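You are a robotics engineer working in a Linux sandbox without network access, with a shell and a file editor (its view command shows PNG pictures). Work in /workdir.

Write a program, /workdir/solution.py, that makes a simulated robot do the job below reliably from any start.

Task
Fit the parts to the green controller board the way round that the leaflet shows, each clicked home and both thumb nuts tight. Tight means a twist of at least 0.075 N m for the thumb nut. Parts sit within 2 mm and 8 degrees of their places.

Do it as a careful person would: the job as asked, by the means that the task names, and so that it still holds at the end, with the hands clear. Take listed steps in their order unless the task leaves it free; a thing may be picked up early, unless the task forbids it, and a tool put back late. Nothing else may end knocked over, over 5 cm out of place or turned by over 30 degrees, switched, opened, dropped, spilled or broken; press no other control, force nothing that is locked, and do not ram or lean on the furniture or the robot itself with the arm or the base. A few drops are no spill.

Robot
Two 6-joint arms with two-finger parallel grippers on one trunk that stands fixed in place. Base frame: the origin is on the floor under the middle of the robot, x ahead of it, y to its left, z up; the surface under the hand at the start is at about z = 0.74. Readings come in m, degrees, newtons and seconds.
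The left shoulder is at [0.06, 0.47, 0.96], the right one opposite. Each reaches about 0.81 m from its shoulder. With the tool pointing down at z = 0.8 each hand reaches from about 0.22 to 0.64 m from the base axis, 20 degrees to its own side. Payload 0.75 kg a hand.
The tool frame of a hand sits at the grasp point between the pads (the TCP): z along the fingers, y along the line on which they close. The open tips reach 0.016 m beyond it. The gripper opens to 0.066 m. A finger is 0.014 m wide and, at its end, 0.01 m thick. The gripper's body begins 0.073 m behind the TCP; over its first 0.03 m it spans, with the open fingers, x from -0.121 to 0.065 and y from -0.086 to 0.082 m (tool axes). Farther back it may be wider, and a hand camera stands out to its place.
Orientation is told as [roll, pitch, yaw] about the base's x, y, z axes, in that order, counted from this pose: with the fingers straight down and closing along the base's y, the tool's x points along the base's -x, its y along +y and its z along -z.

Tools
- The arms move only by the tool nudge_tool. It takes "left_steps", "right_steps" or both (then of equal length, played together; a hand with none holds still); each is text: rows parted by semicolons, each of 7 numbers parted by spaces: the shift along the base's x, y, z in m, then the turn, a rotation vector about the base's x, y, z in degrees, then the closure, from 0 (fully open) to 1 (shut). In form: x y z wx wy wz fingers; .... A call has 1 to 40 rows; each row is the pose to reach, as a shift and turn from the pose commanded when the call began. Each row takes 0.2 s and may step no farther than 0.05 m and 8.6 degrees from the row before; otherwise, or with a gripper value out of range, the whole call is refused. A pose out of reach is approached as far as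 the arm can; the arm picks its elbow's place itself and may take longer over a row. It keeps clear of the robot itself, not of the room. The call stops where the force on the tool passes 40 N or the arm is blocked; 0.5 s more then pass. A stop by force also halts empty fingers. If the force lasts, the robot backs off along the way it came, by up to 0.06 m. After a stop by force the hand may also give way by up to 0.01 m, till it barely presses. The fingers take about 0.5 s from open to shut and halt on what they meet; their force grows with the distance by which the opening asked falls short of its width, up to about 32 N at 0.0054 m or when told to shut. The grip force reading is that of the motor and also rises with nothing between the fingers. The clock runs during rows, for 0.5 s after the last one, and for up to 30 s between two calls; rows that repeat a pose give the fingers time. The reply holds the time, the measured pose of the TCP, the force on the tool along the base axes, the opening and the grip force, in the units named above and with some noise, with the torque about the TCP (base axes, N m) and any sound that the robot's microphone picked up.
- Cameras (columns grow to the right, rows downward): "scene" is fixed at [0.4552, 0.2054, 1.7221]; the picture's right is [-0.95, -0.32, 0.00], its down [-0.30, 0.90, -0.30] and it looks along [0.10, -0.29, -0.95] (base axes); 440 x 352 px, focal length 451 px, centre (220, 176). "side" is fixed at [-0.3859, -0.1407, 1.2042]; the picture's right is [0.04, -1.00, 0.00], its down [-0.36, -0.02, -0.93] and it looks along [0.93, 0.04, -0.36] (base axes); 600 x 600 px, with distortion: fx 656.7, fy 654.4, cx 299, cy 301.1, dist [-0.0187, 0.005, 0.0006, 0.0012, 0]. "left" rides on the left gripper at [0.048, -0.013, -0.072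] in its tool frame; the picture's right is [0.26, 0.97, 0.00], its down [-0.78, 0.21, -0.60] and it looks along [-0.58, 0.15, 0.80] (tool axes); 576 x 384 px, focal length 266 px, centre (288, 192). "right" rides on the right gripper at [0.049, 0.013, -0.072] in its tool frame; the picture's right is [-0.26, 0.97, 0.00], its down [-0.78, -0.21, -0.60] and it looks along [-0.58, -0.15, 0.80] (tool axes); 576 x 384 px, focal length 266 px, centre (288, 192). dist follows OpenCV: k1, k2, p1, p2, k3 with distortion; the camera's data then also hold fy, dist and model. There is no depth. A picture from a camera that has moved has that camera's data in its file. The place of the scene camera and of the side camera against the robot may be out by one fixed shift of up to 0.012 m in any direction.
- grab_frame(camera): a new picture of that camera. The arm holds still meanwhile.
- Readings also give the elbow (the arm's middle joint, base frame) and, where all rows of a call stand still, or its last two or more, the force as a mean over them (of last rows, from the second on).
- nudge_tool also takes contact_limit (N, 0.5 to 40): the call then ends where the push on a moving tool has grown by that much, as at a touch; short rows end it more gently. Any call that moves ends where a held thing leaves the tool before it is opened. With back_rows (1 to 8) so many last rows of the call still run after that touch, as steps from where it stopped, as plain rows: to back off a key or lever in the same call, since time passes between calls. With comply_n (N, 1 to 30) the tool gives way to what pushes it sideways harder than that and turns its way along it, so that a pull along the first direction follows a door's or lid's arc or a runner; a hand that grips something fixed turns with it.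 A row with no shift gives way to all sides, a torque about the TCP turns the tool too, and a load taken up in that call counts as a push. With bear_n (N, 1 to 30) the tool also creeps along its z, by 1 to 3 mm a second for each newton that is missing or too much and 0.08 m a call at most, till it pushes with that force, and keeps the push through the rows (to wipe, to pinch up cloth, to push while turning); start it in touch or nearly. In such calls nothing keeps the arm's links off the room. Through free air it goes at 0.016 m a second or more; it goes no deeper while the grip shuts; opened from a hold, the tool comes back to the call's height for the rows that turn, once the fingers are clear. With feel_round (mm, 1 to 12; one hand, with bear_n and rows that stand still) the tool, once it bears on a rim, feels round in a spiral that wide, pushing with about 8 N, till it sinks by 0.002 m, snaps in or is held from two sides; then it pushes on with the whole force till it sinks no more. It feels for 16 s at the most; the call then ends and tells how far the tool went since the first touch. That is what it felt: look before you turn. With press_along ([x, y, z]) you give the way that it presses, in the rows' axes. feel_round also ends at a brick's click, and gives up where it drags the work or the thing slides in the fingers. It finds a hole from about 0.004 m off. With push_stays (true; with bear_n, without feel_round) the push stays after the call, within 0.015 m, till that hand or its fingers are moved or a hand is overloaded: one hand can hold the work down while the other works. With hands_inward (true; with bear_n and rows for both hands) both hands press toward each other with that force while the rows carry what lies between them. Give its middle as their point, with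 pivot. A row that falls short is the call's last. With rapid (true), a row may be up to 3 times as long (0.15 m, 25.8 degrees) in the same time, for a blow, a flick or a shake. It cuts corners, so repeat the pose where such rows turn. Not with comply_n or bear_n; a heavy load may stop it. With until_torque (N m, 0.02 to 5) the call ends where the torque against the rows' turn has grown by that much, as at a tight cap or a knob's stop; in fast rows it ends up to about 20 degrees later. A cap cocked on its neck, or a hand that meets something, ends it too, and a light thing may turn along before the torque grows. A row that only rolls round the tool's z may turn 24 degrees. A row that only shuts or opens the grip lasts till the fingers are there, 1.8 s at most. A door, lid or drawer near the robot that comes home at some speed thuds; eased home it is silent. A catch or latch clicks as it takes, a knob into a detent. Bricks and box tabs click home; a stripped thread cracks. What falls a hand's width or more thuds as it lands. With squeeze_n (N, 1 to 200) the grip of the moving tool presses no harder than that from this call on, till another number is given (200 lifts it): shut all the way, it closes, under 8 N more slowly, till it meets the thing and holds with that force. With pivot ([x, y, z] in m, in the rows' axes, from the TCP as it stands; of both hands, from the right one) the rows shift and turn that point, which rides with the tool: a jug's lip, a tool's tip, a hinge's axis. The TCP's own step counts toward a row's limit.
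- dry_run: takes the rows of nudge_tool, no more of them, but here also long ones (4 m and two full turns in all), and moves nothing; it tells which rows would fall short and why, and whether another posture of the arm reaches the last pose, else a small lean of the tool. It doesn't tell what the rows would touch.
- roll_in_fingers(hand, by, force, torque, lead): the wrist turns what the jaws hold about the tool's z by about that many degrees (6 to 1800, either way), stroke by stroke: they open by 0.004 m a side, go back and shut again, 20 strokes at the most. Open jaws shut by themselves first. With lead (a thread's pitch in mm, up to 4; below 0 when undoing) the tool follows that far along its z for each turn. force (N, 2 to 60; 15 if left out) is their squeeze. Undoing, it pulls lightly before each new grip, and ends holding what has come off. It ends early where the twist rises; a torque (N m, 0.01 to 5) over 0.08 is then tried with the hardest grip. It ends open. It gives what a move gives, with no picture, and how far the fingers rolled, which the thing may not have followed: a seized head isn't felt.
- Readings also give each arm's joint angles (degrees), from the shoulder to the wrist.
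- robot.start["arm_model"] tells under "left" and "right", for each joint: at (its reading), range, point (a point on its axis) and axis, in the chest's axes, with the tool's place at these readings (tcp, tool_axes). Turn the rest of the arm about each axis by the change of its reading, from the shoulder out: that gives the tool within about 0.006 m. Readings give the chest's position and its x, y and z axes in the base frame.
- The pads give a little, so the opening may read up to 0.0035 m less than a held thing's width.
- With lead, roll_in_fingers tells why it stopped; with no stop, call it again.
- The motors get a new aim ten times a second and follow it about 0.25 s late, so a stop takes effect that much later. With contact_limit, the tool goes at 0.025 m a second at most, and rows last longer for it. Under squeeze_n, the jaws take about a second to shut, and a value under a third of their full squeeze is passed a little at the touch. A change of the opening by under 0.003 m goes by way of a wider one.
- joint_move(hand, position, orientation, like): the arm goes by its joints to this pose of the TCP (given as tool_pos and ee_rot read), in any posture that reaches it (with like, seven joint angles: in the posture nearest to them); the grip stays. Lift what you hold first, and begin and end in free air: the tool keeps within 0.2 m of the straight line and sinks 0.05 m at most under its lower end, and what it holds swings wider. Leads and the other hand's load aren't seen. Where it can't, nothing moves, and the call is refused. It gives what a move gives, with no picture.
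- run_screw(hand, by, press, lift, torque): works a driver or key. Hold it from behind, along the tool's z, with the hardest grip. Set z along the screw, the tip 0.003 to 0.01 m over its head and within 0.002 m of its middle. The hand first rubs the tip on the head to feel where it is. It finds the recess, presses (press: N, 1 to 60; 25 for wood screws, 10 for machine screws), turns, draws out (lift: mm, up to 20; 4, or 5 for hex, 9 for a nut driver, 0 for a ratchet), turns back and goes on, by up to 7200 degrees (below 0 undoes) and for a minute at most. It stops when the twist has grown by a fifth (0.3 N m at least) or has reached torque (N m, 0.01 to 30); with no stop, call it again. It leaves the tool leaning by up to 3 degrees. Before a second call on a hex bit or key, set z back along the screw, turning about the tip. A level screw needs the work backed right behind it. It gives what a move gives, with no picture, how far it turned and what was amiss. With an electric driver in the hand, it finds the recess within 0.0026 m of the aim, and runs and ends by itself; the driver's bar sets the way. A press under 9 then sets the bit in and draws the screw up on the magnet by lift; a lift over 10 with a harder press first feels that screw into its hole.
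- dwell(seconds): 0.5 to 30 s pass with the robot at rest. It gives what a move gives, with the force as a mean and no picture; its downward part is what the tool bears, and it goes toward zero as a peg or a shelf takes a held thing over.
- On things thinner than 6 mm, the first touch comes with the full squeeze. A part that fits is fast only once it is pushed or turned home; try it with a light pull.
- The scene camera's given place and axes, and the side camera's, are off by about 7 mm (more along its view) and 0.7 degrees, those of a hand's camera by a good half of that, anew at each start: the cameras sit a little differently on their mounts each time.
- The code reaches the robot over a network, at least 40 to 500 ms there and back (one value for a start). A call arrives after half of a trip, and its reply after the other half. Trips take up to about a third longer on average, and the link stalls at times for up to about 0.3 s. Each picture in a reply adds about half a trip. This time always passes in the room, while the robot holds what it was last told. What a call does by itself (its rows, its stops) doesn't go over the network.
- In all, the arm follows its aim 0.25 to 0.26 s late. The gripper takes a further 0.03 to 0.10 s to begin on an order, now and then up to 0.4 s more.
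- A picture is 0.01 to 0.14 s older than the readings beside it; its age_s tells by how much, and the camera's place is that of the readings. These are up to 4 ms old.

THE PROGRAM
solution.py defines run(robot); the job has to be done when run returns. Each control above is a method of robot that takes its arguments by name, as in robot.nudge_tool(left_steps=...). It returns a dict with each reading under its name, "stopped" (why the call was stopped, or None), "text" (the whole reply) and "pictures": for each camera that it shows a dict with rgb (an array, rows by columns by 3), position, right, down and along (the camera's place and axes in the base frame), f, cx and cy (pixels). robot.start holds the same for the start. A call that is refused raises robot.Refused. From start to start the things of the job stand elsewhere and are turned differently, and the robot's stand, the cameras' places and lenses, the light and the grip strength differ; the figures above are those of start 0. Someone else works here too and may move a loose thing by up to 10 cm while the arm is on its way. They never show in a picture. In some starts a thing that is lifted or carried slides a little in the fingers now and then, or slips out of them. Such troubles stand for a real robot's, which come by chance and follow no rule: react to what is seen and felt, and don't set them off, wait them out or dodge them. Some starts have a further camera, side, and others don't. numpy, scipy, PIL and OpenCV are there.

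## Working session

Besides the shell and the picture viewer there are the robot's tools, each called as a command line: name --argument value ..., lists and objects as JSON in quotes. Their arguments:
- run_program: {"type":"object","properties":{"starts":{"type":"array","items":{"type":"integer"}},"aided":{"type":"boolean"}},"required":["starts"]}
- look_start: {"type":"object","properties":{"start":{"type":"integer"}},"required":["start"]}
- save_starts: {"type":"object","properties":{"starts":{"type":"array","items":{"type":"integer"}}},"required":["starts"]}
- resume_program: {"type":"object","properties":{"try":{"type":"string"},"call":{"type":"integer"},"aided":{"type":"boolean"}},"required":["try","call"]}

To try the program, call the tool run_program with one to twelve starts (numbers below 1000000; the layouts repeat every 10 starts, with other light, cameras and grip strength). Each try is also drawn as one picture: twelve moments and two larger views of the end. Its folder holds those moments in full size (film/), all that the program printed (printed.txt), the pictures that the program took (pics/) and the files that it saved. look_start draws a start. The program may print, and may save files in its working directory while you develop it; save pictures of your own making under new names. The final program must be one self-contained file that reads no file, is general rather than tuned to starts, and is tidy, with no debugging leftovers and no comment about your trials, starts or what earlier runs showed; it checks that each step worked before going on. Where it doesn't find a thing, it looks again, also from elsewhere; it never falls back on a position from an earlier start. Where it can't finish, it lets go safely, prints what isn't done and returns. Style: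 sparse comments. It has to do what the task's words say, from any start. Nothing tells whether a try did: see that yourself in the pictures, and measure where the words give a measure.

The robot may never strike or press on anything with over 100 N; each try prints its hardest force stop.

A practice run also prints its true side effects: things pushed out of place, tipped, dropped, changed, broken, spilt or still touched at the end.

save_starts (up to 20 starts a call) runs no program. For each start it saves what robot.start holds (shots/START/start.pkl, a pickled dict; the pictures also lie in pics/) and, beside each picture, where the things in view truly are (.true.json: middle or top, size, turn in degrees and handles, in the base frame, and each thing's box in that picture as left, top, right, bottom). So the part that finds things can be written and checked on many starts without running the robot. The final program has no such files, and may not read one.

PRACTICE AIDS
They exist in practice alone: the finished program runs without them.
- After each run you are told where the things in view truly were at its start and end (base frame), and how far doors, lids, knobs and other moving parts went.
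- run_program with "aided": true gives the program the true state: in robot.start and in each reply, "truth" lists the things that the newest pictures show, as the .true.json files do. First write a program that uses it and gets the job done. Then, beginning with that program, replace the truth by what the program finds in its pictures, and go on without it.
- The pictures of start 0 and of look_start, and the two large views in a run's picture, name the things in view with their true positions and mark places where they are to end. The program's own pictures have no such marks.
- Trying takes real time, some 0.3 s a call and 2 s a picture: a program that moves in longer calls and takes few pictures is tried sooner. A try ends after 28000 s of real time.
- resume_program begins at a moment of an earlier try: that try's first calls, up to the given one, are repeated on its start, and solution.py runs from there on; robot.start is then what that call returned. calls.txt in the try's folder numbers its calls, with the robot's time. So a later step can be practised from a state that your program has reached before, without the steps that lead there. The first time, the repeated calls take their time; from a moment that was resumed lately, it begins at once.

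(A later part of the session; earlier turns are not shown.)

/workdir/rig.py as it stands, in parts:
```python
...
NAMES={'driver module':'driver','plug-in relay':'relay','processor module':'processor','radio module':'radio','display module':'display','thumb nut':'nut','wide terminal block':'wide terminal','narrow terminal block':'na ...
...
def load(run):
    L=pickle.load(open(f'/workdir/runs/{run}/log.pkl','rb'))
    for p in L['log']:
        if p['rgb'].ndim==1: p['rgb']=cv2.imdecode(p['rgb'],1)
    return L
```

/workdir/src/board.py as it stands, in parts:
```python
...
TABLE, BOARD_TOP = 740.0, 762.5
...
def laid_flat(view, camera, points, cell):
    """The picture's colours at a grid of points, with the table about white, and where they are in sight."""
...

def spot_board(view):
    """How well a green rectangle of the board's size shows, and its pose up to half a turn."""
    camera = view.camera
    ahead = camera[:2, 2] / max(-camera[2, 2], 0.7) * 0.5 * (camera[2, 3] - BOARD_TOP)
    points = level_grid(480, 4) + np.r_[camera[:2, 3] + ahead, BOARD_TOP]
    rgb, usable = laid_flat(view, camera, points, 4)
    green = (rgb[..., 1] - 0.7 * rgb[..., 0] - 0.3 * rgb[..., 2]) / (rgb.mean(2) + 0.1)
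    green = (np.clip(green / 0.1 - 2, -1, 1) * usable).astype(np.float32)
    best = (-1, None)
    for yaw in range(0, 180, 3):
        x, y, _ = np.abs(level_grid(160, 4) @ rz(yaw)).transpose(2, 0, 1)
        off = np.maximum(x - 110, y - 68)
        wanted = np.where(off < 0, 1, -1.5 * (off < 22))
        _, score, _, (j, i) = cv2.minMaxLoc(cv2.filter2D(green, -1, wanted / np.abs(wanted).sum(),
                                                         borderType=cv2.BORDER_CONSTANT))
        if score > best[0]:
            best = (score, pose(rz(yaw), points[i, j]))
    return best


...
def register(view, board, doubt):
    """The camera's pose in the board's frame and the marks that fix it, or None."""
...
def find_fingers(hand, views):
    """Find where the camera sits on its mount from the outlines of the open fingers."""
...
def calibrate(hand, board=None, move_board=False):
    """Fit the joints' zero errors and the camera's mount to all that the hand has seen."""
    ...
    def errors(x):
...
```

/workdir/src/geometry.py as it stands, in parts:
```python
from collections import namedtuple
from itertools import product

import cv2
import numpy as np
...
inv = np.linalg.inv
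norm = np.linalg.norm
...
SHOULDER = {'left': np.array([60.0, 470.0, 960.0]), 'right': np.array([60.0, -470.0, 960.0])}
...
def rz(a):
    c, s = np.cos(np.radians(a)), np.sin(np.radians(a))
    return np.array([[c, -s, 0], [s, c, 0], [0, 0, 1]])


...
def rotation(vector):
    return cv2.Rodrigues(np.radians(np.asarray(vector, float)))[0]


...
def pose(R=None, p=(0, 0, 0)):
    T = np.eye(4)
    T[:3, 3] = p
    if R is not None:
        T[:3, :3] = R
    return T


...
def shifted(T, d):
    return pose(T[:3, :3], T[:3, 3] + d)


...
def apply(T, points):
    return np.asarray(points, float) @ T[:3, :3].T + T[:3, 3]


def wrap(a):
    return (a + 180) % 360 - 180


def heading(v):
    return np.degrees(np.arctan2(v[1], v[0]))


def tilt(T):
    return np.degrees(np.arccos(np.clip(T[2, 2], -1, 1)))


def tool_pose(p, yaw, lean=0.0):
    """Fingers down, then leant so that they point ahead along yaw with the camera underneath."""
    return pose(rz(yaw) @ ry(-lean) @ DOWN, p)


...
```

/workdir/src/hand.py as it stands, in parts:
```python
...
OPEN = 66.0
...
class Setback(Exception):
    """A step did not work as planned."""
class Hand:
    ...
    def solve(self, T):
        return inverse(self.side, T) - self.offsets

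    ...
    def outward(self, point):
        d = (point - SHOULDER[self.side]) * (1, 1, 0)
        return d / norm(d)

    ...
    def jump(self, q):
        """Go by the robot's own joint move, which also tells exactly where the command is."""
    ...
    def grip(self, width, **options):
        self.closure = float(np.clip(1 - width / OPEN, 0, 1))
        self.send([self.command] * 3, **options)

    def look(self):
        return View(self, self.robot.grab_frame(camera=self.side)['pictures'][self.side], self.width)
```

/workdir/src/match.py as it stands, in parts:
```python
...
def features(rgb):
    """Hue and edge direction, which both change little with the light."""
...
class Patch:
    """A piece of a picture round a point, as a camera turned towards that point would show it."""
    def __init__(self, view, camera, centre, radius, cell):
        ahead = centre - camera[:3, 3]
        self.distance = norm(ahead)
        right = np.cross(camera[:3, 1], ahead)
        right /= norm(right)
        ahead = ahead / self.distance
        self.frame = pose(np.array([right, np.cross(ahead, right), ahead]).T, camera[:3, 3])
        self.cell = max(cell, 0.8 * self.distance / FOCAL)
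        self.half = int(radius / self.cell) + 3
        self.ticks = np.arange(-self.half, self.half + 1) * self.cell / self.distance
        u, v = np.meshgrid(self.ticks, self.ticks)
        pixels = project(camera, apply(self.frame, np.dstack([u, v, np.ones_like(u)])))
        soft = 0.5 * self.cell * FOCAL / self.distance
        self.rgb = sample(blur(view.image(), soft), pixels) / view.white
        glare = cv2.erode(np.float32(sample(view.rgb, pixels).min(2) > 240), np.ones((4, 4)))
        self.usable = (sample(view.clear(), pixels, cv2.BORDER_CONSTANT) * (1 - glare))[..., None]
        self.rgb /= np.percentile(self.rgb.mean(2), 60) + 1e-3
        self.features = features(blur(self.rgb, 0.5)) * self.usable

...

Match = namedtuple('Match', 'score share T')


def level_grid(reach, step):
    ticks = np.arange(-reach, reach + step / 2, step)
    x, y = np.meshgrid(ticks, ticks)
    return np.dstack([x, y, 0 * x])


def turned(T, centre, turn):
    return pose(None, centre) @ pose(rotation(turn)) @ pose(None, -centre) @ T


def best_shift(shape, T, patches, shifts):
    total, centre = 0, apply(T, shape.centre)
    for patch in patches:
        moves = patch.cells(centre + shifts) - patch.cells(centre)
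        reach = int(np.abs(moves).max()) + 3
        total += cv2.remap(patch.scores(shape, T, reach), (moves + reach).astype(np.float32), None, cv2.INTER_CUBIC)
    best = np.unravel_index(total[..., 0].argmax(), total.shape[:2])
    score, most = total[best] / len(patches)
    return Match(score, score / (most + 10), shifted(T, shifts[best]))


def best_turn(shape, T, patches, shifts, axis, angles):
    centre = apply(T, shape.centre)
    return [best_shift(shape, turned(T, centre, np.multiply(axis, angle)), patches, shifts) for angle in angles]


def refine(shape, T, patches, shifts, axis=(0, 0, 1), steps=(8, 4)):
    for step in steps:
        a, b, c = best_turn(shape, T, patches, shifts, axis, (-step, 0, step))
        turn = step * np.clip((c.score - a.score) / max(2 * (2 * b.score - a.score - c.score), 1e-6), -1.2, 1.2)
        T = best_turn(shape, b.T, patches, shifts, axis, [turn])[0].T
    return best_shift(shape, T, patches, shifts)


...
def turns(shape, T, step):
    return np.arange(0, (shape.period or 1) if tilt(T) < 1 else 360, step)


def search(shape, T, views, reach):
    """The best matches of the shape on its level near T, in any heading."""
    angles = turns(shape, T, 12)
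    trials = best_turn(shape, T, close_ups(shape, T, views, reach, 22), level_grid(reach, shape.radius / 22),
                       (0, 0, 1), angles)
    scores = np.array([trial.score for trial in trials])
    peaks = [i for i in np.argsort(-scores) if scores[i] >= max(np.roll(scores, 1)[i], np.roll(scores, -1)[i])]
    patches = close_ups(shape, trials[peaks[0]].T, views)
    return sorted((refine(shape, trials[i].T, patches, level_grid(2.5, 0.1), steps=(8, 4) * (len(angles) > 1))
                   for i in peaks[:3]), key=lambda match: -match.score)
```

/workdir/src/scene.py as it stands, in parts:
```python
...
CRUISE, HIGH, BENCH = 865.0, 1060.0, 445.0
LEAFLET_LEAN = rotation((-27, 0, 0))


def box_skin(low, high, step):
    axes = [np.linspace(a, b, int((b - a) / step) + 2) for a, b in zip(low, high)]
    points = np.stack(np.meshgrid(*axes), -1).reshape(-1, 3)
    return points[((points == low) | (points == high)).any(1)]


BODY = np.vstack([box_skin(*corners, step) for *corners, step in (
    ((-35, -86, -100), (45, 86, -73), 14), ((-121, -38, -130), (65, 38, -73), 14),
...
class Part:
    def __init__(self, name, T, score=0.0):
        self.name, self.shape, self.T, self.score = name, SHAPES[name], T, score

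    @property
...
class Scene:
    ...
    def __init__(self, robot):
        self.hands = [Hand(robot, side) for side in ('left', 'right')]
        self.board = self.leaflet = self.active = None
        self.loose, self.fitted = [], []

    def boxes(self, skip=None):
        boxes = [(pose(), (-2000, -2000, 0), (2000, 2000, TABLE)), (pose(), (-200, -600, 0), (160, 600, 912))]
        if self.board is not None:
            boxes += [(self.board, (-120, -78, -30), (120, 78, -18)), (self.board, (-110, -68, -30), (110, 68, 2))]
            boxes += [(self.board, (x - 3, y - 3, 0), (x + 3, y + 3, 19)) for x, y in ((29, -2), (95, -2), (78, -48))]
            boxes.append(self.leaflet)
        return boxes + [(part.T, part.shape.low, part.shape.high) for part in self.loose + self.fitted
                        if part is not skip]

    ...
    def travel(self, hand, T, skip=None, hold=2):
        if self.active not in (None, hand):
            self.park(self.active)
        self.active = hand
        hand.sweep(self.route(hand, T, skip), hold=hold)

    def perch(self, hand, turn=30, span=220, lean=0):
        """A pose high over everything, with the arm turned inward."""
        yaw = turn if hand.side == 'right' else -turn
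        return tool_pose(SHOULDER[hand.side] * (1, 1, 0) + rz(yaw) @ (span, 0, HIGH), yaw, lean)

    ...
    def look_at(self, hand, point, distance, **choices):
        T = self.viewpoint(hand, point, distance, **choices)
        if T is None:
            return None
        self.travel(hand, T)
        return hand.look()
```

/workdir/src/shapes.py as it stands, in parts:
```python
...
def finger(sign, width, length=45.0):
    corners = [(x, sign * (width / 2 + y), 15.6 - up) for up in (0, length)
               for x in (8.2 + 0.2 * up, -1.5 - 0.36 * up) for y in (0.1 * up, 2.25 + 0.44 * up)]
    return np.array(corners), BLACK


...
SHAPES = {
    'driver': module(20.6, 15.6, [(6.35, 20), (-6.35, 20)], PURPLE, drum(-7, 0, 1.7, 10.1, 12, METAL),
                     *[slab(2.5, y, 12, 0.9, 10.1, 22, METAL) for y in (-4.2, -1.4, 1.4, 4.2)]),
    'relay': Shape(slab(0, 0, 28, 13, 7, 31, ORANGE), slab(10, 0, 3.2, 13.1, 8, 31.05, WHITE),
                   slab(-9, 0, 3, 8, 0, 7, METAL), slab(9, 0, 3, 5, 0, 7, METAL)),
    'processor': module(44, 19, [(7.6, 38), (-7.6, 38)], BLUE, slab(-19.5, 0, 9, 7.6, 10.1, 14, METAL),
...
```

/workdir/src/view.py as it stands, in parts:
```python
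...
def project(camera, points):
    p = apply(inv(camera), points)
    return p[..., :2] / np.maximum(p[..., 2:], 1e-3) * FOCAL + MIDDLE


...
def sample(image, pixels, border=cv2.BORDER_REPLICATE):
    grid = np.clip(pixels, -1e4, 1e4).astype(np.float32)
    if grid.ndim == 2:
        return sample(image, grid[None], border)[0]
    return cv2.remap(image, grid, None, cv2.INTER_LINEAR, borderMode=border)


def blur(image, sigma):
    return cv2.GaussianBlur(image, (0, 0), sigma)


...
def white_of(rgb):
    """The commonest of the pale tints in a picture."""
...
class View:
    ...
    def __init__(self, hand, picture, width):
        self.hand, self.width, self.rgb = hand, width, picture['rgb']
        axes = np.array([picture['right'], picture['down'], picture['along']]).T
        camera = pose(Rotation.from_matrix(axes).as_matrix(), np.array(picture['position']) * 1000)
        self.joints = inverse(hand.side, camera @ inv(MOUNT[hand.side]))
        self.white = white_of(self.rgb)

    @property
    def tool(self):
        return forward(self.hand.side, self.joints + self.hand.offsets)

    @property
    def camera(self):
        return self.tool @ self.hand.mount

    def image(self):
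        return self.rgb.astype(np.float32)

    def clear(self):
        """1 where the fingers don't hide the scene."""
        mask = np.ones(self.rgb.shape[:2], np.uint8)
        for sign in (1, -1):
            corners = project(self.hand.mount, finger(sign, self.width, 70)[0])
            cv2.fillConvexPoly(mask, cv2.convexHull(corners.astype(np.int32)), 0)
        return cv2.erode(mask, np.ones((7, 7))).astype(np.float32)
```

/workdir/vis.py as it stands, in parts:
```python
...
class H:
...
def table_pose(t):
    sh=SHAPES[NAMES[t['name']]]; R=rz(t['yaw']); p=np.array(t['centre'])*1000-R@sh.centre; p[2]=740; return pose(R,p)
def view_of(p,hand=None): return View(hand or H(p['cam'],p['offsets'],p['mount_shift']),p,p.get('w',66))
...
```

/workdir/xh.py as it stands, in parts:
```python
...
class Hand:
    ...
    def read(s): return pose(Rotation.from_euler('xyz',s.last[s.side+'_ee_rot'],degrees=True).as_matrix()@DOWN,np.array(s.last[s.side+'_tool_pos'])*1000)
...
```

View /workdir/tmp/m.png

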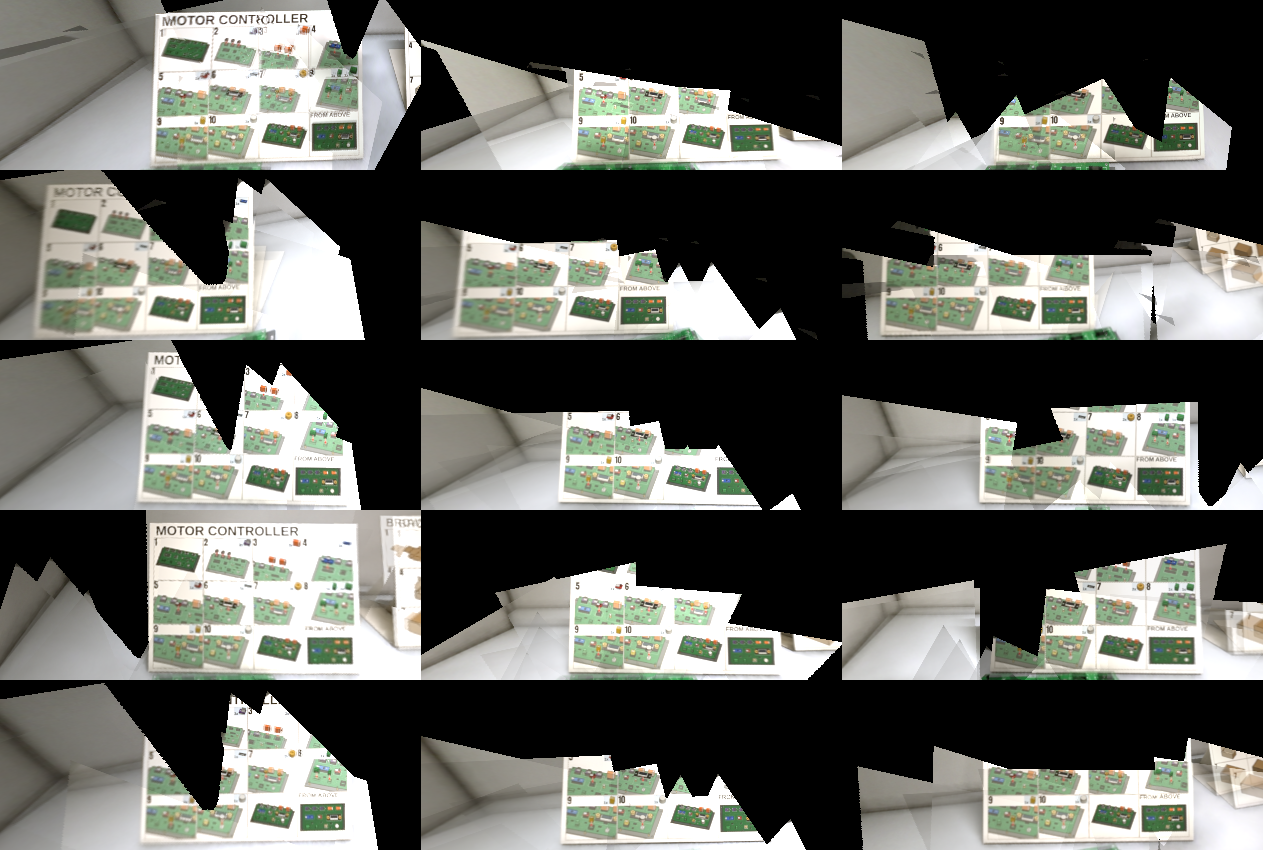

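```bash
cd /workdir; cat runs/011_start4/solution.py | head -70; cut -c1-170 runs/011_start4/printed.txt | head -130
```

```text
import sys; sys.path.insert(0,'/workdir')
from rig import *
from hand import *
SEATS=[('driver',-84,47,2.5),('driver',-44,47,2.5),('driver',-4,47,2.5),('relay',42,47,2.5),('processor',-72,2,2.5),('radio',-16,2,2.5),('display',62,-2,2.5),('wide terminal',-82,-48,0),('narrow terminal',-34,-48,0),('fuse',18,-48,0),('knob',78,-48,7)]
TIP={'driver':6.5,'relay':17,'processor':6.5,'radio':6.5,'display':6.5,'wide terminal':12,'narrow terminal':12,'fuse':13,'knob':6,'nut':5}
def travel(H,T,z=880):
    A=H.tool
    if A[2,3]<z-20: H.line(lifted(A,z-A[2,3]))
    H.sweep([H.solve(lifted(T,max(30,z-T[2,3])+10))]); H.line(T)
def table_pose(t):
    sh=SHAPES[NAMES[t['name']]]; R=rz(t['yaw']); p=np.array(t['centre'])*1000-R@sh.centre; p[2]=740; return pose(R,p)
def sight(v): return (v.camera,blur(v.image(),0.6),v.clear())
def main(R):
    A=Hand(R,'left'); B=Hand(R,'right'); R.hands=dict(left=A,right=B)
    parts=[(NAMES[t['name']],table_pose(t)) for t in R.truth if t['name'] in NAMES]
    B.jump(tool_pose([250,-520,1000],0)); A.jump(tool_pose([380,330,1000],0))
    board=pose(rz(-89.4),(526,207.4,BOARD_TOP)); views=[]; R.tag='board'
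    for x,y,z,yaw,lean in [(0,-80,150,90,0),(-50,-70,110,55,0),(40,-80,110,125,0),(-70,-20,90,10,10),(30,-50,80,70,15),(-40,-40,70,100,-12)]:
        T=board@tool_pose((x,y,z),yaw,lean); A.sweep([A.solve(T)],hold=2); views.append(A.look())
    print('fingers',find_fingers(A,views),A.mount_shift)
    for k,v in enumerate(views):
        r=register(v,board,12 if k<2 else 4)
        if r: A.sightings.append((v.joints,r[1])); board=calibrate(A,board,True)
        else: print('no reg',k)
    print(A.offsets,A.mount_shift,board[:3,3],heading(board[:3,0])); R.extra['board']=board
    for name,x,y,z in SEATS:
        sh=SHAPES[name]; seat=board@pose(None,(x,y,z))
        c=[(norm(P[:2,3]-SHOULDER['left'][:2]),i) for i,(n,P) in enumerate(parts) if n==name]
        best=None
        for d,i in sorted(c):
            P=parts[i][1]
            for lean in (0,10,20,30):
                for yaw in ((0,180) if name!='knob' else range(0,360,30)):
                    G=tool_pose((0,0,0),yaw,lean); tip=apply(G,[[8.2,0,15.6],[3.3,0,15.6]]); G[:3,3]=[-tip[1,0],-tip[1,1],TIP[name]-tip[0,2]]
                    if best is None and all(A.reaches(lifted(X@G,h)) for X in (P,seat) for h in (0,60)): best=i,G
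        if best is None: print(name,'unreachable'); continue
        P=parts.pop(best[0])[1]; G=best[1]; wide=sh.high[1]-sh.low[1]
        R.tag=name+' above'; travel(A,lifted(P@G,25)); A.grip(wide+22); v=A.look()
        P2=fit_pose(sh,P,[sight(v)],pose(None,apply(P,sh.centre)),(5,5,0.5,0.5,0.5,10),reaches=(6,5,4,3,3,2,2,1.5,1,1))
        print(name,'table',untwist(inv(P)@P2)); P=P2
        for h in (10,4,0): A.line(lifted(P@G,h))
        R.tag=name+' before'; v=A.look(); A.grip(0); held=inv(A.tool)@P
        held[1,3]-=apply(held,[0,(sh.low[1]+sh.high[1])/2,0])[1]
        A.line(lifted(A.tool,70)); w=A.width
        travel(A,lifted(seat@inv(held),45)); R.tag=name+' held'; v=A.look()
        h2=fit_pose(sh,held,[(A.mount,blur(v.image(),0.6),v.clear())],pose(None,(3,0,13)),(2,0.3,2,1,3,1))
        print('  w %.1f'%w,'in hand',untwist(inv(held)@h2),'tip z',apply(inv(h2),[3.3,0,15.6])); held=h2
        r=register(v,board,2); local=board
        if r: local=v.camera@inv(r[0]); print('  board',untwist(inv(board@pose(None,(x,y,0)))@local@pose(None,(x,y,0))))
        seat=local@pose(None,(x,y,z)); R.extra[name+str(x)]=dict(held=held,seat=seat,local=local)
        for h in (25,17,13,11,9,7,5,3,1,-1,-4,-7,-10):
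            R.tag=name+' down'; ok=A.line(lifted(seat@inv(held),h),pace=6)
            e=untwist(inv(seat)@A.tool@held)
            if h<14: print('  %3d'%h,e.round(1),A.force,news(A.reply)[:150])
            if h in (9,): R.tag=name+' entering'; A.look()
            if not ok or 'click' in A.reply['text']: break
        R.tag=name+' pushed'; A.look()
        A.line(A.tool); A.grip(wide+6); A.line(lifted(A.tool,50)); R.tag=name+' left'; A.look()
def run(robot):
    R=Rec(robot)
    try: main(R)
    finally: R.save()
fingers True [-1.04 -2.8  -2.34  0.05  0.09 -0.3 ]
[-0.    0.04 -0.09  1.37 -0.15  2.25] [-0.99 -2.6  -2.41  0.15  0.08 -0.24] [526.13 207.6  763.  ] -89.29029474507519
driver table [-2.27 -0.68 -0.51  0.19  0.47  2.2 ]
  w 15.0 in hand [-3.6  -0.62  4.49 -1.29  0.82  0.29] tip z [0.03 0.51 3.3 ]
  board [ 0.43 -0.08 -0.23 -0.02  0.09  0.01]
   13 [ 0.5  0.3 12.1 -0.1 -0.2 -0.1] [-15.7   5.1   2.8] 
   11 [-0.7 -0.2  9.3 -0.1  0.1  0.2] [ 6.9 -2.7  2.8] 
    9 [-0.8  0.1  8.4 -0.   0.1 -0.2] [ 2.4 -0.2  4.5] 
    7 [-0.8  0.1  7.9  0.2  0.3 -0.2] [1.3 0.4 6.6] 
    5 [-0.3  0.1  7.1  0.1  0.1  0.1] [-4.   1.7  9. ] 
    3 [-0.1  0.2  6.5 -0.  -0.   0.1] [-22.6   9.7  10.7] 
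    1 [-0.5 -0.1  3.6  0.2 -0.  -0.1] [ 7.1 -1.1  9.8] heard: snap
   -1 [-0.5 -0.1  2.9  0.2 -0.1  0.1] [-22.6  10.    9.2] 
   -4 [-0.5  0.1  2.7  0.2 -0.   0.2] [-13.8   6.2  14.9] 
   -7 [-0.5  0.3  2.6  0.3  0.1  0.2] [-9.6  4.6 19.8] 
  -10 [-0.4  0.3  2.6  0.3 -0.   0.1] [-25.   10.9  20.2] 
driver table [-0.27  1.18 -0.19 -0.27  0.26 18.03]
  w 14.7 in hand [ 0.75 -0.15  4.4   1.   -0.54  0.64] tip z [-1.47  0.2   1.11]
  board [ 0.08 -0.39 -0.52 -0.21 -0.05 -0.06]
   13 [-0.8  0.2 11.5 -0.4  0.1 -0.1] [-15.1   6.6   1.6] 
   11 [-0.4  0.2 10.2 -0.1 -0.2  0.3] [22.1 -8.2 -4.6] 
    9 [-0.1  0.2  9.1  0.2  0.1 -0.2] [ 3.8 -2.2  6.7] 
    7 [ 0.4  0.3  8.3 -0.   0.  -0.1] [-22.   10.2   6.9] 
    5 [-0.1  0.2  5.3  0.2 -0.1  0.3] [ 9.9 -3.4 12.8] 
    3 [-0.1  0.2  5.4  0.   0.   0.2] [-20.3   9.2   7.7] 
    1 [-0.2  0.4  5.2  0.1 -0.1  0.1] [ 8.2 -1.8 16. ] 
   -1 [-0.2  0.4  5.2  0.1 -0.1  0.1] [ 5.5 -2.2 17.8] 
   -4 [-0.1  0.4  5.1  0.4 -0.2  0.1] [ 7.5 -1.9 19.2] 
   -7 [-0.   0.5  5.1  0.2 -0.1  0.1] [-29.6  13.2  18.5] 
  -10 [-0.1  0.6  5.1  0.4  0.1 -0.1] [ 0.2  0.1 24. ] 
driver table [ 3.08  2.07 -0.45 -0.5  -0.15  1.14]
  w 15.0 in hand [ 1.2   1.05 -3.29 -1.33  5.76  0.48] tip z [-2.27 -1.21  7.29]
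  board [-0.21 -0.49 -0.45 -0.11  0.16 -0.03]
   13 [-0.3  0.8 10.7 -0.   0.2  0.1] [-17.8   7.5   2.3] 
   11 [ 0.1 -0.7 10.8  0.1 -0.1  0.1] [20.1 -9.9 -4.4] 
    9 [-0.3 -1.5  8.2 -0.4  0.1  0. ] [-17.8   7.6   1.6] 
    7 [-2.1 -0.1  5.9 -0.1  0.3 -0.3] [ 4.5 -1.3  2.7] 
    5 [-1.1 -0.6  2.7 -0.1  0.3  0.1] [ 4.1 -1.   4. ] 
    3 [-0.3 -2.1  0.1 -0.3 -0.  -0.3] [-7.3  4.5  3.1] 
    1 [ 0.5 -1.3 -0.8 -0.2  0.1  0.1] [-22.5  10.1   3.5] 
   -1 [ 0.7 -1.2 -0.9 -0.2  0.1 -0.5] [-20.6   7.    5.1] 
   -4 [ 0.8 -0.9 -1.1 -0.  -0.  -0.2] [-8.7  1.9 12.4] 
   -7 [ 0.9 -0.9 -1.2 -0.   0.1  0.3] [ 1.9 -1.8 16.6] 
  -10 [ 0.9 -0.8 -1.2 -0.  -0.1  0.3] [-13.5   6.   18.3] 
relay table [ 1.08  2.73 -0.7   0.19  0.56 -9.68]
  w 11.9 in hand [ 0.93 -0.49 -4.73 -2.73 -6.24  2.25] tip z [ 1.78 -0.63 21.29]
  board [-0.4  -0.41 -0.53  0.05  0.    0.04]
   13 [ 2.4  1.2 19.2  0.2 -0.5 -0. ] [12.5 -8.  -1.8] 
   11 [ 1.8  1.1 15.5  0.3 -0.3 -0.1] [ 19.1 -13.4  -1.8] 
    9 [-1.1  0.   5.  -0.1  0.2  0.1] [ 3.5 -2.5  3.1] 
    7 [-1.  -1.5  4.7 -0.5  0.1 -0.1] [ 24.3 -14.8  -3.4] 
    5 [ 0.1  1.3  5.6  0.2 -0.2  0.1] [ 24.6 -16.1  -3.7] 
    3 [-1.5  0.6 -0.4 -0.1  0.4  0.2] [-14.7   9.6   5.2] 
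    1 [ 3.7  3.   9.3  0.5 -0.4  0.1] [-2.9  2.9 -2.3] 
   -1 [ 2.3  0.2 -0.1 -0.1 -0.3 -0.2] [ 23.7 -15.4  -1.9] 
   -4 [ 1.8  0.8  0.3  0.  -0.2  0. ] [-8.6  4.5 -2.8] 
   -7 [ 1.3  2.4 -0.2  0.3 -0.2  0.2] [ 21.5 -15.   -0.2] 
  -10 [ 1.4  2.8 -0.5  0.6 -0.4  0. ] [ 20.2 -14.3   1.5] 
processor table [-0.74  1.57 -0.07  0.01  0.09  9.17]
  w 0.0 in hand [-1.24 -0.33  1.87 -2.81  3.41  0.14] tip z [2.26 0.13 4.58]
   13 [ 1.4 -0.7 12.4 -0.  -0.2 -0.2] [-12.    4.9   3.2] 
   11 [ 0.4  0.8 11.   0.2 -0.1 -0. ] [-11.6   4.1   3.4] 
    9 [-1.5 -0.7  6.4 -0.   0.3  0.1] [-2.   0.9  3.2] 
    7 [ 0.4  0.8  6.9 -0.1 -0.   0.1] [-12.7   4.4   2.2] 
    5 [-0.1 -0.3  4.4 -0.  -0.1  0.1] [ 4.1 -1.2  3.7] 
    3 [-0.4  0.6  2.7  0.2 -0.1 -0.3] [-9.7  3.5  3.6] 
    1 [-0.2  0.9  1.7  0.2 -0.   0.2] [-14.6   6.3   5.2] 
   -1 [-0.2  1.   1.5  0.4 -0.1  0.1] [ 7.7 -1.  13.7] 
   -4 [-0.2  1.   1.5  0.3 -0.3  0. ] [-18.5   8.7  10.2] 
   -7 [-0.2  1.2  1.4  0.5  0.1  0.1] [-22.4  10.   15.7] 
  -10 [-0.2  1.3  1.3  0.5  0.1  0.1] [-15.9   8.   18.7] 
radio table [-3.56  1.44 -0.71  0.09  0.5  -0.38]
  w 16.0 in hand [-1.22 -0.3   3.47  0.11  3.02  0.65] tip z [1.15 0.21 4.97]
  board [ 0.07 -0.23 -0.43  0.05  0.04 -0.05]
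   13 [-0.7  0.1 11.7  0.   0.2 -0. ] [-13.2   6.8   3.4] 
   11 [ 0.7  1.4 11.2  0.3 -0.2 -0. ] [-6.6  3.7  3.1] 
    9 [-1.7 -0.1  8.3  0.1  0.3  0.4] [ 0.  -0.1  2.6] 
    7 [-0.5  0.4  6.9 -0.3  0.  -0.1] [-20.6  10.5   5.5] 
    5 [ 0.   0.4  5.7 -0.1  0.  -0.1] [ 6.5 -1.6  9.2] 
    3 [ 0.1  0.3  5.3  0.   0.2 -0. ] [-1.2  1.1 11.5] 
    1 [-0.2  0.3  4.5  0.1  0.1  0.1] [ 1.3 -1.  10.6] 
   -1 [-0.2 -0.   3.7  0.2  0.1  0.1] [ 0.5  0.3 12.7] 
   -4 [-0.   0.3  1.3 -0.2 -0.1  0.1] [-21.6  10.2  12.6] heard: snap
   -7 [-0.1  0.3  1.2  0.2 -0.1 -0.1] [ 4.6 -1.9 19.6] 
  -10 [-0.1  0.4  1.2  0.3 -0.2 -0.1] [-4.   2.7 21.8] 
display table [-3.46  0.06 -3.55 -1.02  0.07  0.58]
  w 33.0 in hand [ 1.    0.92  1.35 -1.7  -2.23 -0.81] tip z [-0.01 -1.06  4.21]
  board [-0.1   0.09 -1.16  0.   -0.08 -0.26]
   13 [-0.4  0.2 10.1  0.1  0.2  0.3] [-12.4   9.5   2.3] 
   11 [ 2.2  1.1 13.9  0.4 -0.5  0.1] [ 9.8 -6.4 -5. ] 
    9 [-1.2 -2.2  7.7 -0.4  0.3 -0.1] [ 5.9 -4.2  5.3] 
    7 [-0.1  0.2  7.8 -0.1  0.1 -0.1] [-17.7  11.7   4.5] 
    5 [ 0.4  1.2  6.2  0.4 -0.   0.1] [ 14.3 -10.7  10.2] 
    3 [ 0.4  1.2  6.2  0.5 -0.2  0.1] [ 1.6 -2.5 10.7] 
    1 [ 0.6  1.1  6.3  0.2 -0.3  0.3] [-5.2  3.3  8.8] 
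   -1 [ 0.6  1.5  6.2  0.7 -0.2  0. ] [-6.6  4.5 13.4] 
   -4 [ 4.   0.5  1.8  0.6 -0.6 -0.4] [-18.2  13.5  10.8] 
   -7 [ 3.7  0.7  1.3  0.4 -0.3  0. ] [-6.5  2.9 12.2] 
  -10 [ 3.3  0.7 -2.5  0.6 -0.4 -0.4] [ 6.1 -7.  15.7] heard: snap
wide terminal table [ 2.55 -4.17 -0.44 -0.39 -0.19  1.13]
  w 13.6 in hand [-1.21 -1.04 -0.36 -2.39 -1.88  0.37] tip z [-2.07 -1.51 13.28]
  board [-0.23  0.27 -0.51 -0.15  0.04 -0.  ]
   13 [-0.3  0.4 12.5  0.2  0.2  0.3] [-9.9  5.1  2.6] 
   11 [ 0.6 -0.5  9.3  0.1 -0.1  0.3] [ 1.9 -1.2  3.1] 
    9 [-0.2  0.1  8.  -0.1 -0.  -0.2] [-11.5   5.8   2. ] 
    7 [ 0.6 -0.9  5.9  0.1 -0.  -0.2] [ 3.7 -2.3  3.3] 
    5 [ 0.5  0.   4.3 -0.3  0.2  0. ] [-12.4   4.7   3.3] 
    3 [ 1.  -0.2  1.6  0.1 -0.1 -0. ] [ 6.  -3.5  6.2] heard: snap
    1 [ 0.9 -0.3  1.6  0.1 -0.  -0. ] [-6.1  1.5  4.9] 
   -1 [ 1.  -0.1  1.6  0.1 -0.1 -0.1] [ 1.3 -3.2 11.3] 
   -4 [ 1.   0.   1.5  0.2 -0.1 -0.1] [-0.5 -1.9 16.1] 
   -7 [ 1.   0.2  1.3  0.3 -0.1 -0. ] [-0.4 -1.7 21.5] 
  -10 [ 1.   0.3  1.3  0.3 -0.2 -0. ] [-3.1  0.2 25.4] 
narrow terminal table [  2.45  -2.15  -0.05  -0.89  -1.41 -37.03]
  w 16.4 in hand [-2.24 -0.34 -2.13  0.77  9.01  0.75] tip z [ 0.39 -1.53 13.44]
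  board [-0.04 -0.07 -0.49 -0.11 -0.1  -0.25]
   13 [ 0.2 -1.4 11.4 -0.2 -0.1  0.1] [ 2.1 -1.3  4. ] 
   11 [-0.8 -1.1  9.1 -0.1  0.2 -0.1] [-11.6   4.6   1. ] 
    9 [0.  1.2 8.5 0.  0.2 0.1] [-10.9   6.1   2.8] 
    7 [-0.4 -0.9  6.5 -0.2  0.1  0.2] [ 2.8 -2.3  3.9] 
    5 [ 0.1  0.9  4.8  0.  -0.1 -0. ] [-8.7  4.5  4.1] 
    3 [-0.5  0.7  3.5  0.3 -0.   0. ] [ 3.7  0.4 11. ] 
    1 [-0.5  0.6  3.9  0.1  0.1  0.5] [-12.4   7.1   6.9] 
   -1 [-0.1  1.1  3.9  0.   0.1  0.4] [-18.4  11.6  11.3] 
   -4 [-0.4  1.1  3.3  0.4 -0.1 -0.1] [ 1.   2.7 19.7] 
   -7 [-0.2  1.1  3.1  0.3 -0.3 -0.2] [-20.4  12.8  20.1] 
  -10 [-0.1  1.4  3.   0.3 -0.3  0.5] [-24.3  15.3  24. ] 
fuse table [ 0.97  5.06 -0.58 -0.02 -0.42  1.74]
  w 10.6 in hand [ 0.32  0.12  0.61 -0.51 -0.27  0.65] tip z [-2.36 -0.13  9.39]
  board [-0.6  -0.17 -0.22 -0.26 -0.05 -0.06]
```

```bash
cd /workdir
python - <<'EOF'
s=open('src/geometry.py').read()
s=s.replace('''def tool_pose(''','''def box_skin(low, high, step):
    axes = [np.linspace(a, b, int((b - a) / step) + 2) for a, b in zip(low, high)]
    points = np.stack(np.meshgrid(*axes), -1).reshape(-1, 3)
    return points[((points == low) | (points == high)).any(1)]


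def tool_pose(''')
open('src/geometry.py','w').write(s)
s=open('src/view.py').read()
s=s.replace('''        self.white = white_of(self.rgb)
''','''        self.white = white_of(self.rgb)
        self.clear = np.ones(self.rgb.shape[:2], np.uint8)
        for sign in (1, -1):
            corners = project(hand.mount, finger(sign, width, 70)[0])
            cv2.fillConvexPoly(self.clear, cv2.convexHull(corners.astype(np.int32)), 0)
        self.clear = cv2.erode(self.clear, np.ones((7, 7)))
''')
a=s.index('    def clear(self):')
s=s[:a]+'''    def without(self, boxes):
        """A copy in which these boxes, like the fingers, count as hiding the scene."""
        view = copy(self)
        view.clear = self.clear.copy()
        for T, low, high in boxes:
            points = apply(inv(self.camera) @ T, box_skin(low, high, 50))
            points = points[points[:, 2] > 15]
            if len(points):
                cv2.fillConvexPoly(view.clear, cv2.convexHull(project(pose(), points).astype(np.int32)), 0)
        return view

    def shows(self, pixels):
        return sample(self.clear, pixels, cv2.BORDER_CONSTANT).astype(np.float32)
'''
open('src/view.py','w').write(s)
s=open('src/geometry.py').read()
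s=s.replace("from itertools import product\n","from copy import copy\nfrom itertools import product\n")
open('src/geometry.py','w').write(s)
import re
for f in ('match','board'):
    s=open(f'src/{f}.py').read()
    s=s.replace("sample(view.clear(), pixels, cv2.BORDER_CONSTANT)","view.shows(pixels)")
    open(f'src/{f}.py','w').write(s)
s=open('src/scene.py').read()
a=s.index('def box_skin'); b=s.index('BODY =')
s=s[:a].rstrip('\n')+'\n'+s[b:]
open('src/scene.py','w').write(s)
EOF
grep -n "clear()" src/*.py
cat > src/survey.py <<'EOF'
from scene import *

FIELD = level_grid(400, 2)[45:265]


def leaflet_frame(offset, yaw):
    return pose(rz(yaw) @ LEAFLET_LEAN, (0, offset, TABLE - BOARD_TOP))


def find_leaflet(views, board):
    """The leaflet as a box: the leaning plane behind the board on which the pictures agree best."""
    def texture(view):
        logs, clear = np.log(view.image().mean(2) + 10), np.float32(cv2.erode(view.clear, np.ones((9, 9))))
        detail = blur(logs, 1.5) - blur(logs * clear, 7) / (blur(clear, 7) + 1e-6)
        return np.tanh(detail * 5) * clear

    textures = [(inv(board) @ view.camera, texture(view)) for view in views]
    u, v = np.meshgrid(np.arange(-420, 421, 6.0), np.arange(46, 280, 6.0))
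    sheet = np.dstack([u, 0 * u, v])

    def agreement(plane):
        points = apply(leaflet_frame(*plane), sheet)
        seen = np.array([sample(image, project(camera, points), cv2.BORDER_CONSTANT) for camera, image in textures])
        return (seen.sum(0) ** 2 - (seen ** 2).sum(0)).sum() / ((seen ** 2).sum() + 10)

    plane = max(product(range(60, 220, 6), range(-28, 29, 4)), key=agreement)
    for step in (2, 0.7):
        plane = max(plane + step * level_grid(2, 1)[..., :2].reshape(-1, 2) * (1, 0.5), key=agreement)
    frame = board @ leaflet_frame(*plane)
    flats = [laid_flat(view, view.camera, apply(frame, sheet), 2) for view in views]
    green = sum((greenness(rgb) > 0.15) * usable for rgb, usable in flats) / (sum(usable for _, usable in flats) + 0.5)
    printed = u[0, (green > 0.5).sum(0) >= 4]
    if agreement(plane) < 0.3 or len(printed) < 15:
        return None
    first, last = printed[0] - 30, printed[-1] + 30
    return frame, (min(first, last - 440), 0, 0), (max(last, first + 440), 100, 300)


def thingness(view, points):
    """How much each point of the table looks like a small thing, and how well it is seen."""
    rgb, usable = laid_flat(view, view.camera, points, 0.4)
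    usable = cv2.erode(usable, np.ones((3, 3)))
    tint, edges = np.dsplit(features(np.float32(rgb)) * usable[..., None], 2)
    plain = cv2.medianBlur(np.uint8(norm(tint, axis=2) * 255 + (1 - usable) * 40), 31) < 60
    colour = norm(blur(tint, 2) - blur(tint, 10), axis=2)
    corners = blur(norm(edges, axis=2), 3.5) - norm(blur(edges, 3.5), axis=2)
    return (0.5 * colour + corners) * plain, blur(usable, 4) ** 3


def best_views(views, point, count):
    def worth(view):
        share = view.shows(project(view.camera, point + level_grid(20, 10))).mean()
        return share ** 3 / max(norm(view.camera[:3, 3] - point), 120)

    views = sorted(views, key=worth, reverse=True)[:count]
    return [view for view in views if worth(view) >= 0.4 * worth(views[0])]


def identify(point, views, kinds):
    """The part that best explains what the views show at a point, or None. Kinds are names with poses."""
    views = best_views(views, point, 3)
    patches, guesses = [Patch(view, view.camera, point, 75, 1.5) for view in views[:2]], []
    for name, rest in kinds:
        shape = SHAPES[name]
        T = shifted(rest, (point - apply(rest, shape.centre)) * (1, 1, 0))
        trials = best_turn(shape, T, patches, level_grid(4 + 0.6 * shape.radius, 1.5), (0, 0, 1),
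                           turns(shape, T, min(36, 800 / shape.radius)))
        guesses.append((name, max(trials, key=score_of)))
    guesses.sort(key=lambda guess: -guess[1].score)
    patches, found = [Patch(view, view.camera, point, 75, 0.8) for view in views], []
    for name, guess in guesses[:3]:
        shape = SHAPES[name]
        if guess.share > 0.1 and guess.score > 0.5 * guesses[0][1].score:
            for angle in turns(shape, guess.T, 90 if shape.radius < 18 else 180):
                T = turned(guess.T, apply(guess.T, shape.centre), (0, 0, angle))
                found.append(Part(name, *refine(shape, T, patches, level_grid(4, 0.4), steps=(14, 7))))
    best = max(found, key=score_of, default=None)
    return best if best and best.share > 0.24 and best.score > 0.7 * best.shape.radius ** 1.5 else None


class Surveyor(Scene):
    def wake(self):
        """Lift both hands clear of the table."""
        for hand in self.hands * 4:
            if norm((hand.tool - self.perch(hand))[:3, 3]) > 40:
                try:
                    hand.jump(hand.solve(self.perch(hand)))
                except (hand.robot.Refused, Setback):
                    pass
        for hand in self.hands:
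            hand.grip(OPEN)

    def scan(self, hand, turn, lean):
        self.travel(hand, self.perch(hand, turn, 350, lean))
        return hand.look()

    def find_board(self):
        views = {hand: [self.scan(hand, *way) for way in ((30, 10), (45, -10), (60, 10))] for hand in self.hands}
        for hand in self.hands:
            if not find_fingers(hand, views[hand]):
                print('fingers?', hand.side)
        spots = sorted((spot_board(view) for hand in self.hands for view in views[hand]), key=lambda s: -s[0])
        for score, board in spots:
            hand = min(self.hands, key=lambda hand: norm(board[:3, 3] - SHOULDER[hand.side]))
            view = self.look_at(hand, board[:3, 3], 330, floor=HIGH, spins=(0,), leans=(0, -10, 10, 20))
            score, board = spot_board(view)
            if score > 0.5 and self.study_board(hand, board, views[hand] + [view]):
                self.main, self.helper = hand, self.hands[1 - self.hands.index(hand)]
                return
        raise Setback('the board was not found')

    def study_board(self, hand, board, views):
        """Find the board and the leaflet exactly, and with them the arm's errors."""
        if board[:2, 1] @ board[:2, 3] < 0:
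            board = board @ pose(rz(180))
        self.board, self.leaflet = board, (board @ leaflet_frame(20, 0), (-450, 0, 0), (450, 100, 300))
        view = self.look_at(hand, apply(board, (0, -10, 0)), 215)
        score, seen = spot_board(view)
        for turn in (0, 180):
            found = register(view, seen @ pose(rz(turn)), 12)
            if found:
                break
        else:
            return False
        hand.sightings = [(view.joints, found[1])]
        self.board = calibrate(hand, seen @ pose(rz(turn)), True)
        self.leaflet = (self.board @ leaflet_frame(55, 0), (-450, 0, 0), (450, 100, 300))
        views = views + [view]
        back = heading(self.board[:3, 1])
        for x, y, distance, yaw, lean in ((50, 0, 200, 0, 0), (-30, 0, 220, 10, 10), (70, -20, 150, -60, 0),
                                          (-50, -10, 160, 40, 25), (40, -30, 150, 90, -12), (0, -20, 140, -20, 10)):
            point = apply(self.board, (x, y, 0))
            spin = wrap(heading(hand.outward(point)) - back - yaw)
            view = self.look_at(hand, point, distance, spins=(spin, spin / 2), leans=(lean, lean + 12, lean + 25))
            found = view and register(view, self.board, 8 if len(hand.sightings) < 3 else 4)
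            if found:
                views.append(view)
                hand.sightings.append((view.joints, found[1]))
                self.board = calibrate(hand, self.board, True)
        self.leaflet = find_leaflet(views, self.board) or self.leaflet
        return len(hand.sightings) >= 4

    def field(self):
        return apply(self.board, FIELD) * (1, 1, 0) + (0, 0, TABLE + 12)

    def observe(self, views, kinds, faintest=0.2):
        """Bring the list of loose parts up to date with what the views show."""
        points = self.field()
        views = [view.without([BEAM, self.leaflet]) for view in views]
        board = [(self.board, (-118, -76, -22), (118, 76, -19)), (self.board, (-110, -68, -3), (110, 68, 3))]
        board += [part.box for part in self.fitted]
        marks, covers = np.array([thingness(view.without(board), points) for view in views]).swapaxes(0, 1)
        marks, cover = (marks * covers).sum(0) / (covers.sum(0) + 0.3), covers.sum(0)
        self.seen += cover
        peaks = ndimage.maximum_filter(marks, 13)
        for part in list(self.loose):
            cell = np.unravel_index(norm(points - part.centre, axis=2).argmin(), cover.shape)
            if cover[cell] > 0.9 and peaks[cell] < 0.06:
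                self.lose(part)
        spots = (marks == peaks) & (marks > faintest)
        for point in points[spots][np.argsort(-marks[spots])]:
            if all(part.distance(point) > 12 for part in self.loose):
                part = identify(point, views, kinds)
                if part and all(other.distance(part.centre) > 3 for other in self.loose):
                    self.loose.append(part)
                    self.ground.append(part.centre)

    def lose(self, part):
        self.loose.remove(part)
        self.seen = np.minimum(self.seen, norm(self.field() - part.centre, axis=2) / 100 - 1.3)
EOF
python - <<'EOF'
s=open('/workdir/src/board.py').read()
s=s.replace('''def spot_board(view):''','''def greenness(rgb):
    return (rgb[..., 1] - 0.7 * rgb[..., 0] - 0.3 * rgb[..., 2]) / (rgb.mean(2) + 0.1)


def spot_board(view):''')
s=s.replace('''    green = (rgb[..., 1] - 0.7 * rgb[..., 0] - 0.3 * rgb[..., 2]) / (rgb.mean(2) + 0.1)
    green = (np.clip(green / 0.1 - 2, -1, 1) * usable).astype(np.float32)''','''    green = np.float32(np.clip(greenness(rgb) / 0.1 - 2, -1, 1) * usable)''')
open('/workdir/src/board.py','w').write(s)
s=open('/workdir/src/match.py').read()
s=s.replace("Match = namedtuple('Match', 'score share T')\n","Match = namedtuple('Match', 'T score share')\nscore_of = attrgetter('score')\n")
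s=s.replace("Match(score, score / (most + 10), shifted(T, shifts[best]))","Match(shifted(T, shifts[best]), score, score / (most + 10))")
s=s.replace("for step in steps:\n","for step in steps if shape.period or tilt(T) > 1 else ():\n").replace(", steps=(8, 4) * (len(angles) > 1))\n                   for i in peaks[:3]), key=lambda match: -match.score)",") for i in peaks[:3]),\n                  key=score_of, reverse=True)")
open('/workdir/src/match.py','w').write(s)
s=open('/workdir/src/geometry.py').read()
s=s.replace("from itertools import product\n","from itertools import product\nfrom operator import attrgetter\n")
open('/workdir/src/geometry.py','w').write(s)
s=open('/workdir/src/scene.py').read()
s=s.replace('''    def __init__(self, name, T, score=0.0):
        self.name, self.shape, self.T, self.score = name, SHAPES[name], T, score
''','''    def __init__(self, name, T, score=0.0, share=1.0):
        self.name, self.shape, self.T, self.score, self.share = name, SHAPES[name], T, score, share

    @property
    def box(self):
        return self.T, self.shape.low, self.shape.high

    def distance(self, point):
        return self.shape.distance(apply(inv(self.T), [point]))[0]
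''')
s=s.replace("LEAFLET_LEAN = rotation((-27, 0, 0))\n","LEAFLET_LEAN = rotation((-27, 0, 0))\nBEAM = (pose(), (-200, -600, TABLE), (155, 600, 912))\n")
s=s.replace("(pose(), (-200, -600, 0), (160, 600, 912))]","BEAM]")
s=s.replace('''[(part.T, part.shape.low, part.shape.high) for part in self.loose + self.fitted
                        if part is not skip]''',"[part.box for part in self.loose + self.fitted if part is not skip]")
s=s.replace("self.loose, self.fitted = [], []","self.loose, self.fitted, self.ground, self.seen = [], [], [], 0")
open('/workdir/src/scene.py','w').write(s)
EOF
cat > tmp/d8.py <<'EOF'
import sys; sys.path.insert(0,'/workdir')
from vis import *
from survey import *
for run,W in zip(['012_start6','013_start10','013_start13','013_start15','013_start18'],(-0.45,0.3,1.75,0.2,0)):
    L=load(run); A=L['extra']['main']; off,ms=L['extra']['hands'][A][:2]; h=H(A,off,ms); B=L['extra']['board']
    S=Surveyor.__new__(Surveyor); S.board=B; S.loose=[]; S.fitted=[]; S.ground=[]; S.seen=0
    t0=time.time(); S.leaflet=find_leaflet([view_of(p,h) for p in L['log'] if p['tag']=='find' and p['cam']==A],B)
    F=inv(B)@S.leaflet[0]; print(run,'leaflet',F[1,3],heading(F[:3,0]),S.leaflet[1][0],S.leaflet[2][0],time.time()-t0)
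    P=[p for p in L['log'] if p['tag']=='survey']; V=[view_of(p,h) for p in P]
    truth={}
    for p in P:
        for t in p['truth']:
            if t['name'] in NAMES: truth[(t['name'],tuple(t['centre']))]=(NAMES[t['name']],turned(table_pose(t),SHOULDER[A],(0,0,W)))
    t0=time.time(); S.observe(V,[(n,pose(None,(0,0,TABLE))) for n in SHAPES])
    ok=lambda p,n,T: p.name==n and norm((T-p.T)[:3,3])<10
    print(' missing',[(n,apply(inv(B),T[:3,3]).round()) for n,T in truth.values() if not any(ok(p,n,T) for p in S.loose)],time.time()-t0)
    print(' false',[(p.name,apply(inv(B),p.centre).round(),int(p.score),round(p.share,2)) for p in S.loose if not any(ok(p,n,T) for n,T in truth.values())])
EOF
python tmp/d8.py
```

```text
src/survey.py:11:        logs, clear = np.log(view.image().mean(2) + 10), cv2.erode(view.clear(), np.ones((9, 9)))
012_start6 leaflet 84.60000000000002 0.3500000000000006 -132.0 324.0 4.358083963394165
 missing [('relay', array([321., -54., -23.])), ('knob', array([  83., -132.,  -23.]))] 23.67980122566223
 false [('relay', array([ 178., -279.,   -7.]), 405, np.float64(0.54)), ('relay', array([ -12., -278.,   -7.]), 396, np.float64(0.45))]
013_start10 leaflet 103.30000000000007 -17.000000000000004 -354.0 102.0 2.5662903785705566
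 missing [] 16.862766981124878
 false []
013_start13 leaflet 114.0 -8.000000000000005 -158.0 284.0 2.563192367553711
 missing [('knob', array([ 145., -229.,  -22.]))] 26.20914363861084
 false [('relay', array([  19., -308.,   -7.]), 309, np.float32(0.41)), ('relay', array([  -6., -281.,   -7.]), 174, np.float64(0.41))]
013_start15 leaflet 90.70000000000005 -0.6499999999999997 -138.0 318.0 2.857351303100586
 missing [('driver', array([-171., -227.,  -23.]))] 21.83797812461853
 false [('relay', array([  76., -289.,   -7.]), 334, np.float32(0.46))]
013_start18 leaflet 139.29999999999995 -15.649999999999997 -150.0 300.0 3.9860808849334717
 missing [('radio', array([-249., -232.,  -23.]))] 19.984902381896973
 false [('relay', array([ -32., -283.,   -7.]), 75, np.float32(0.34))]
```

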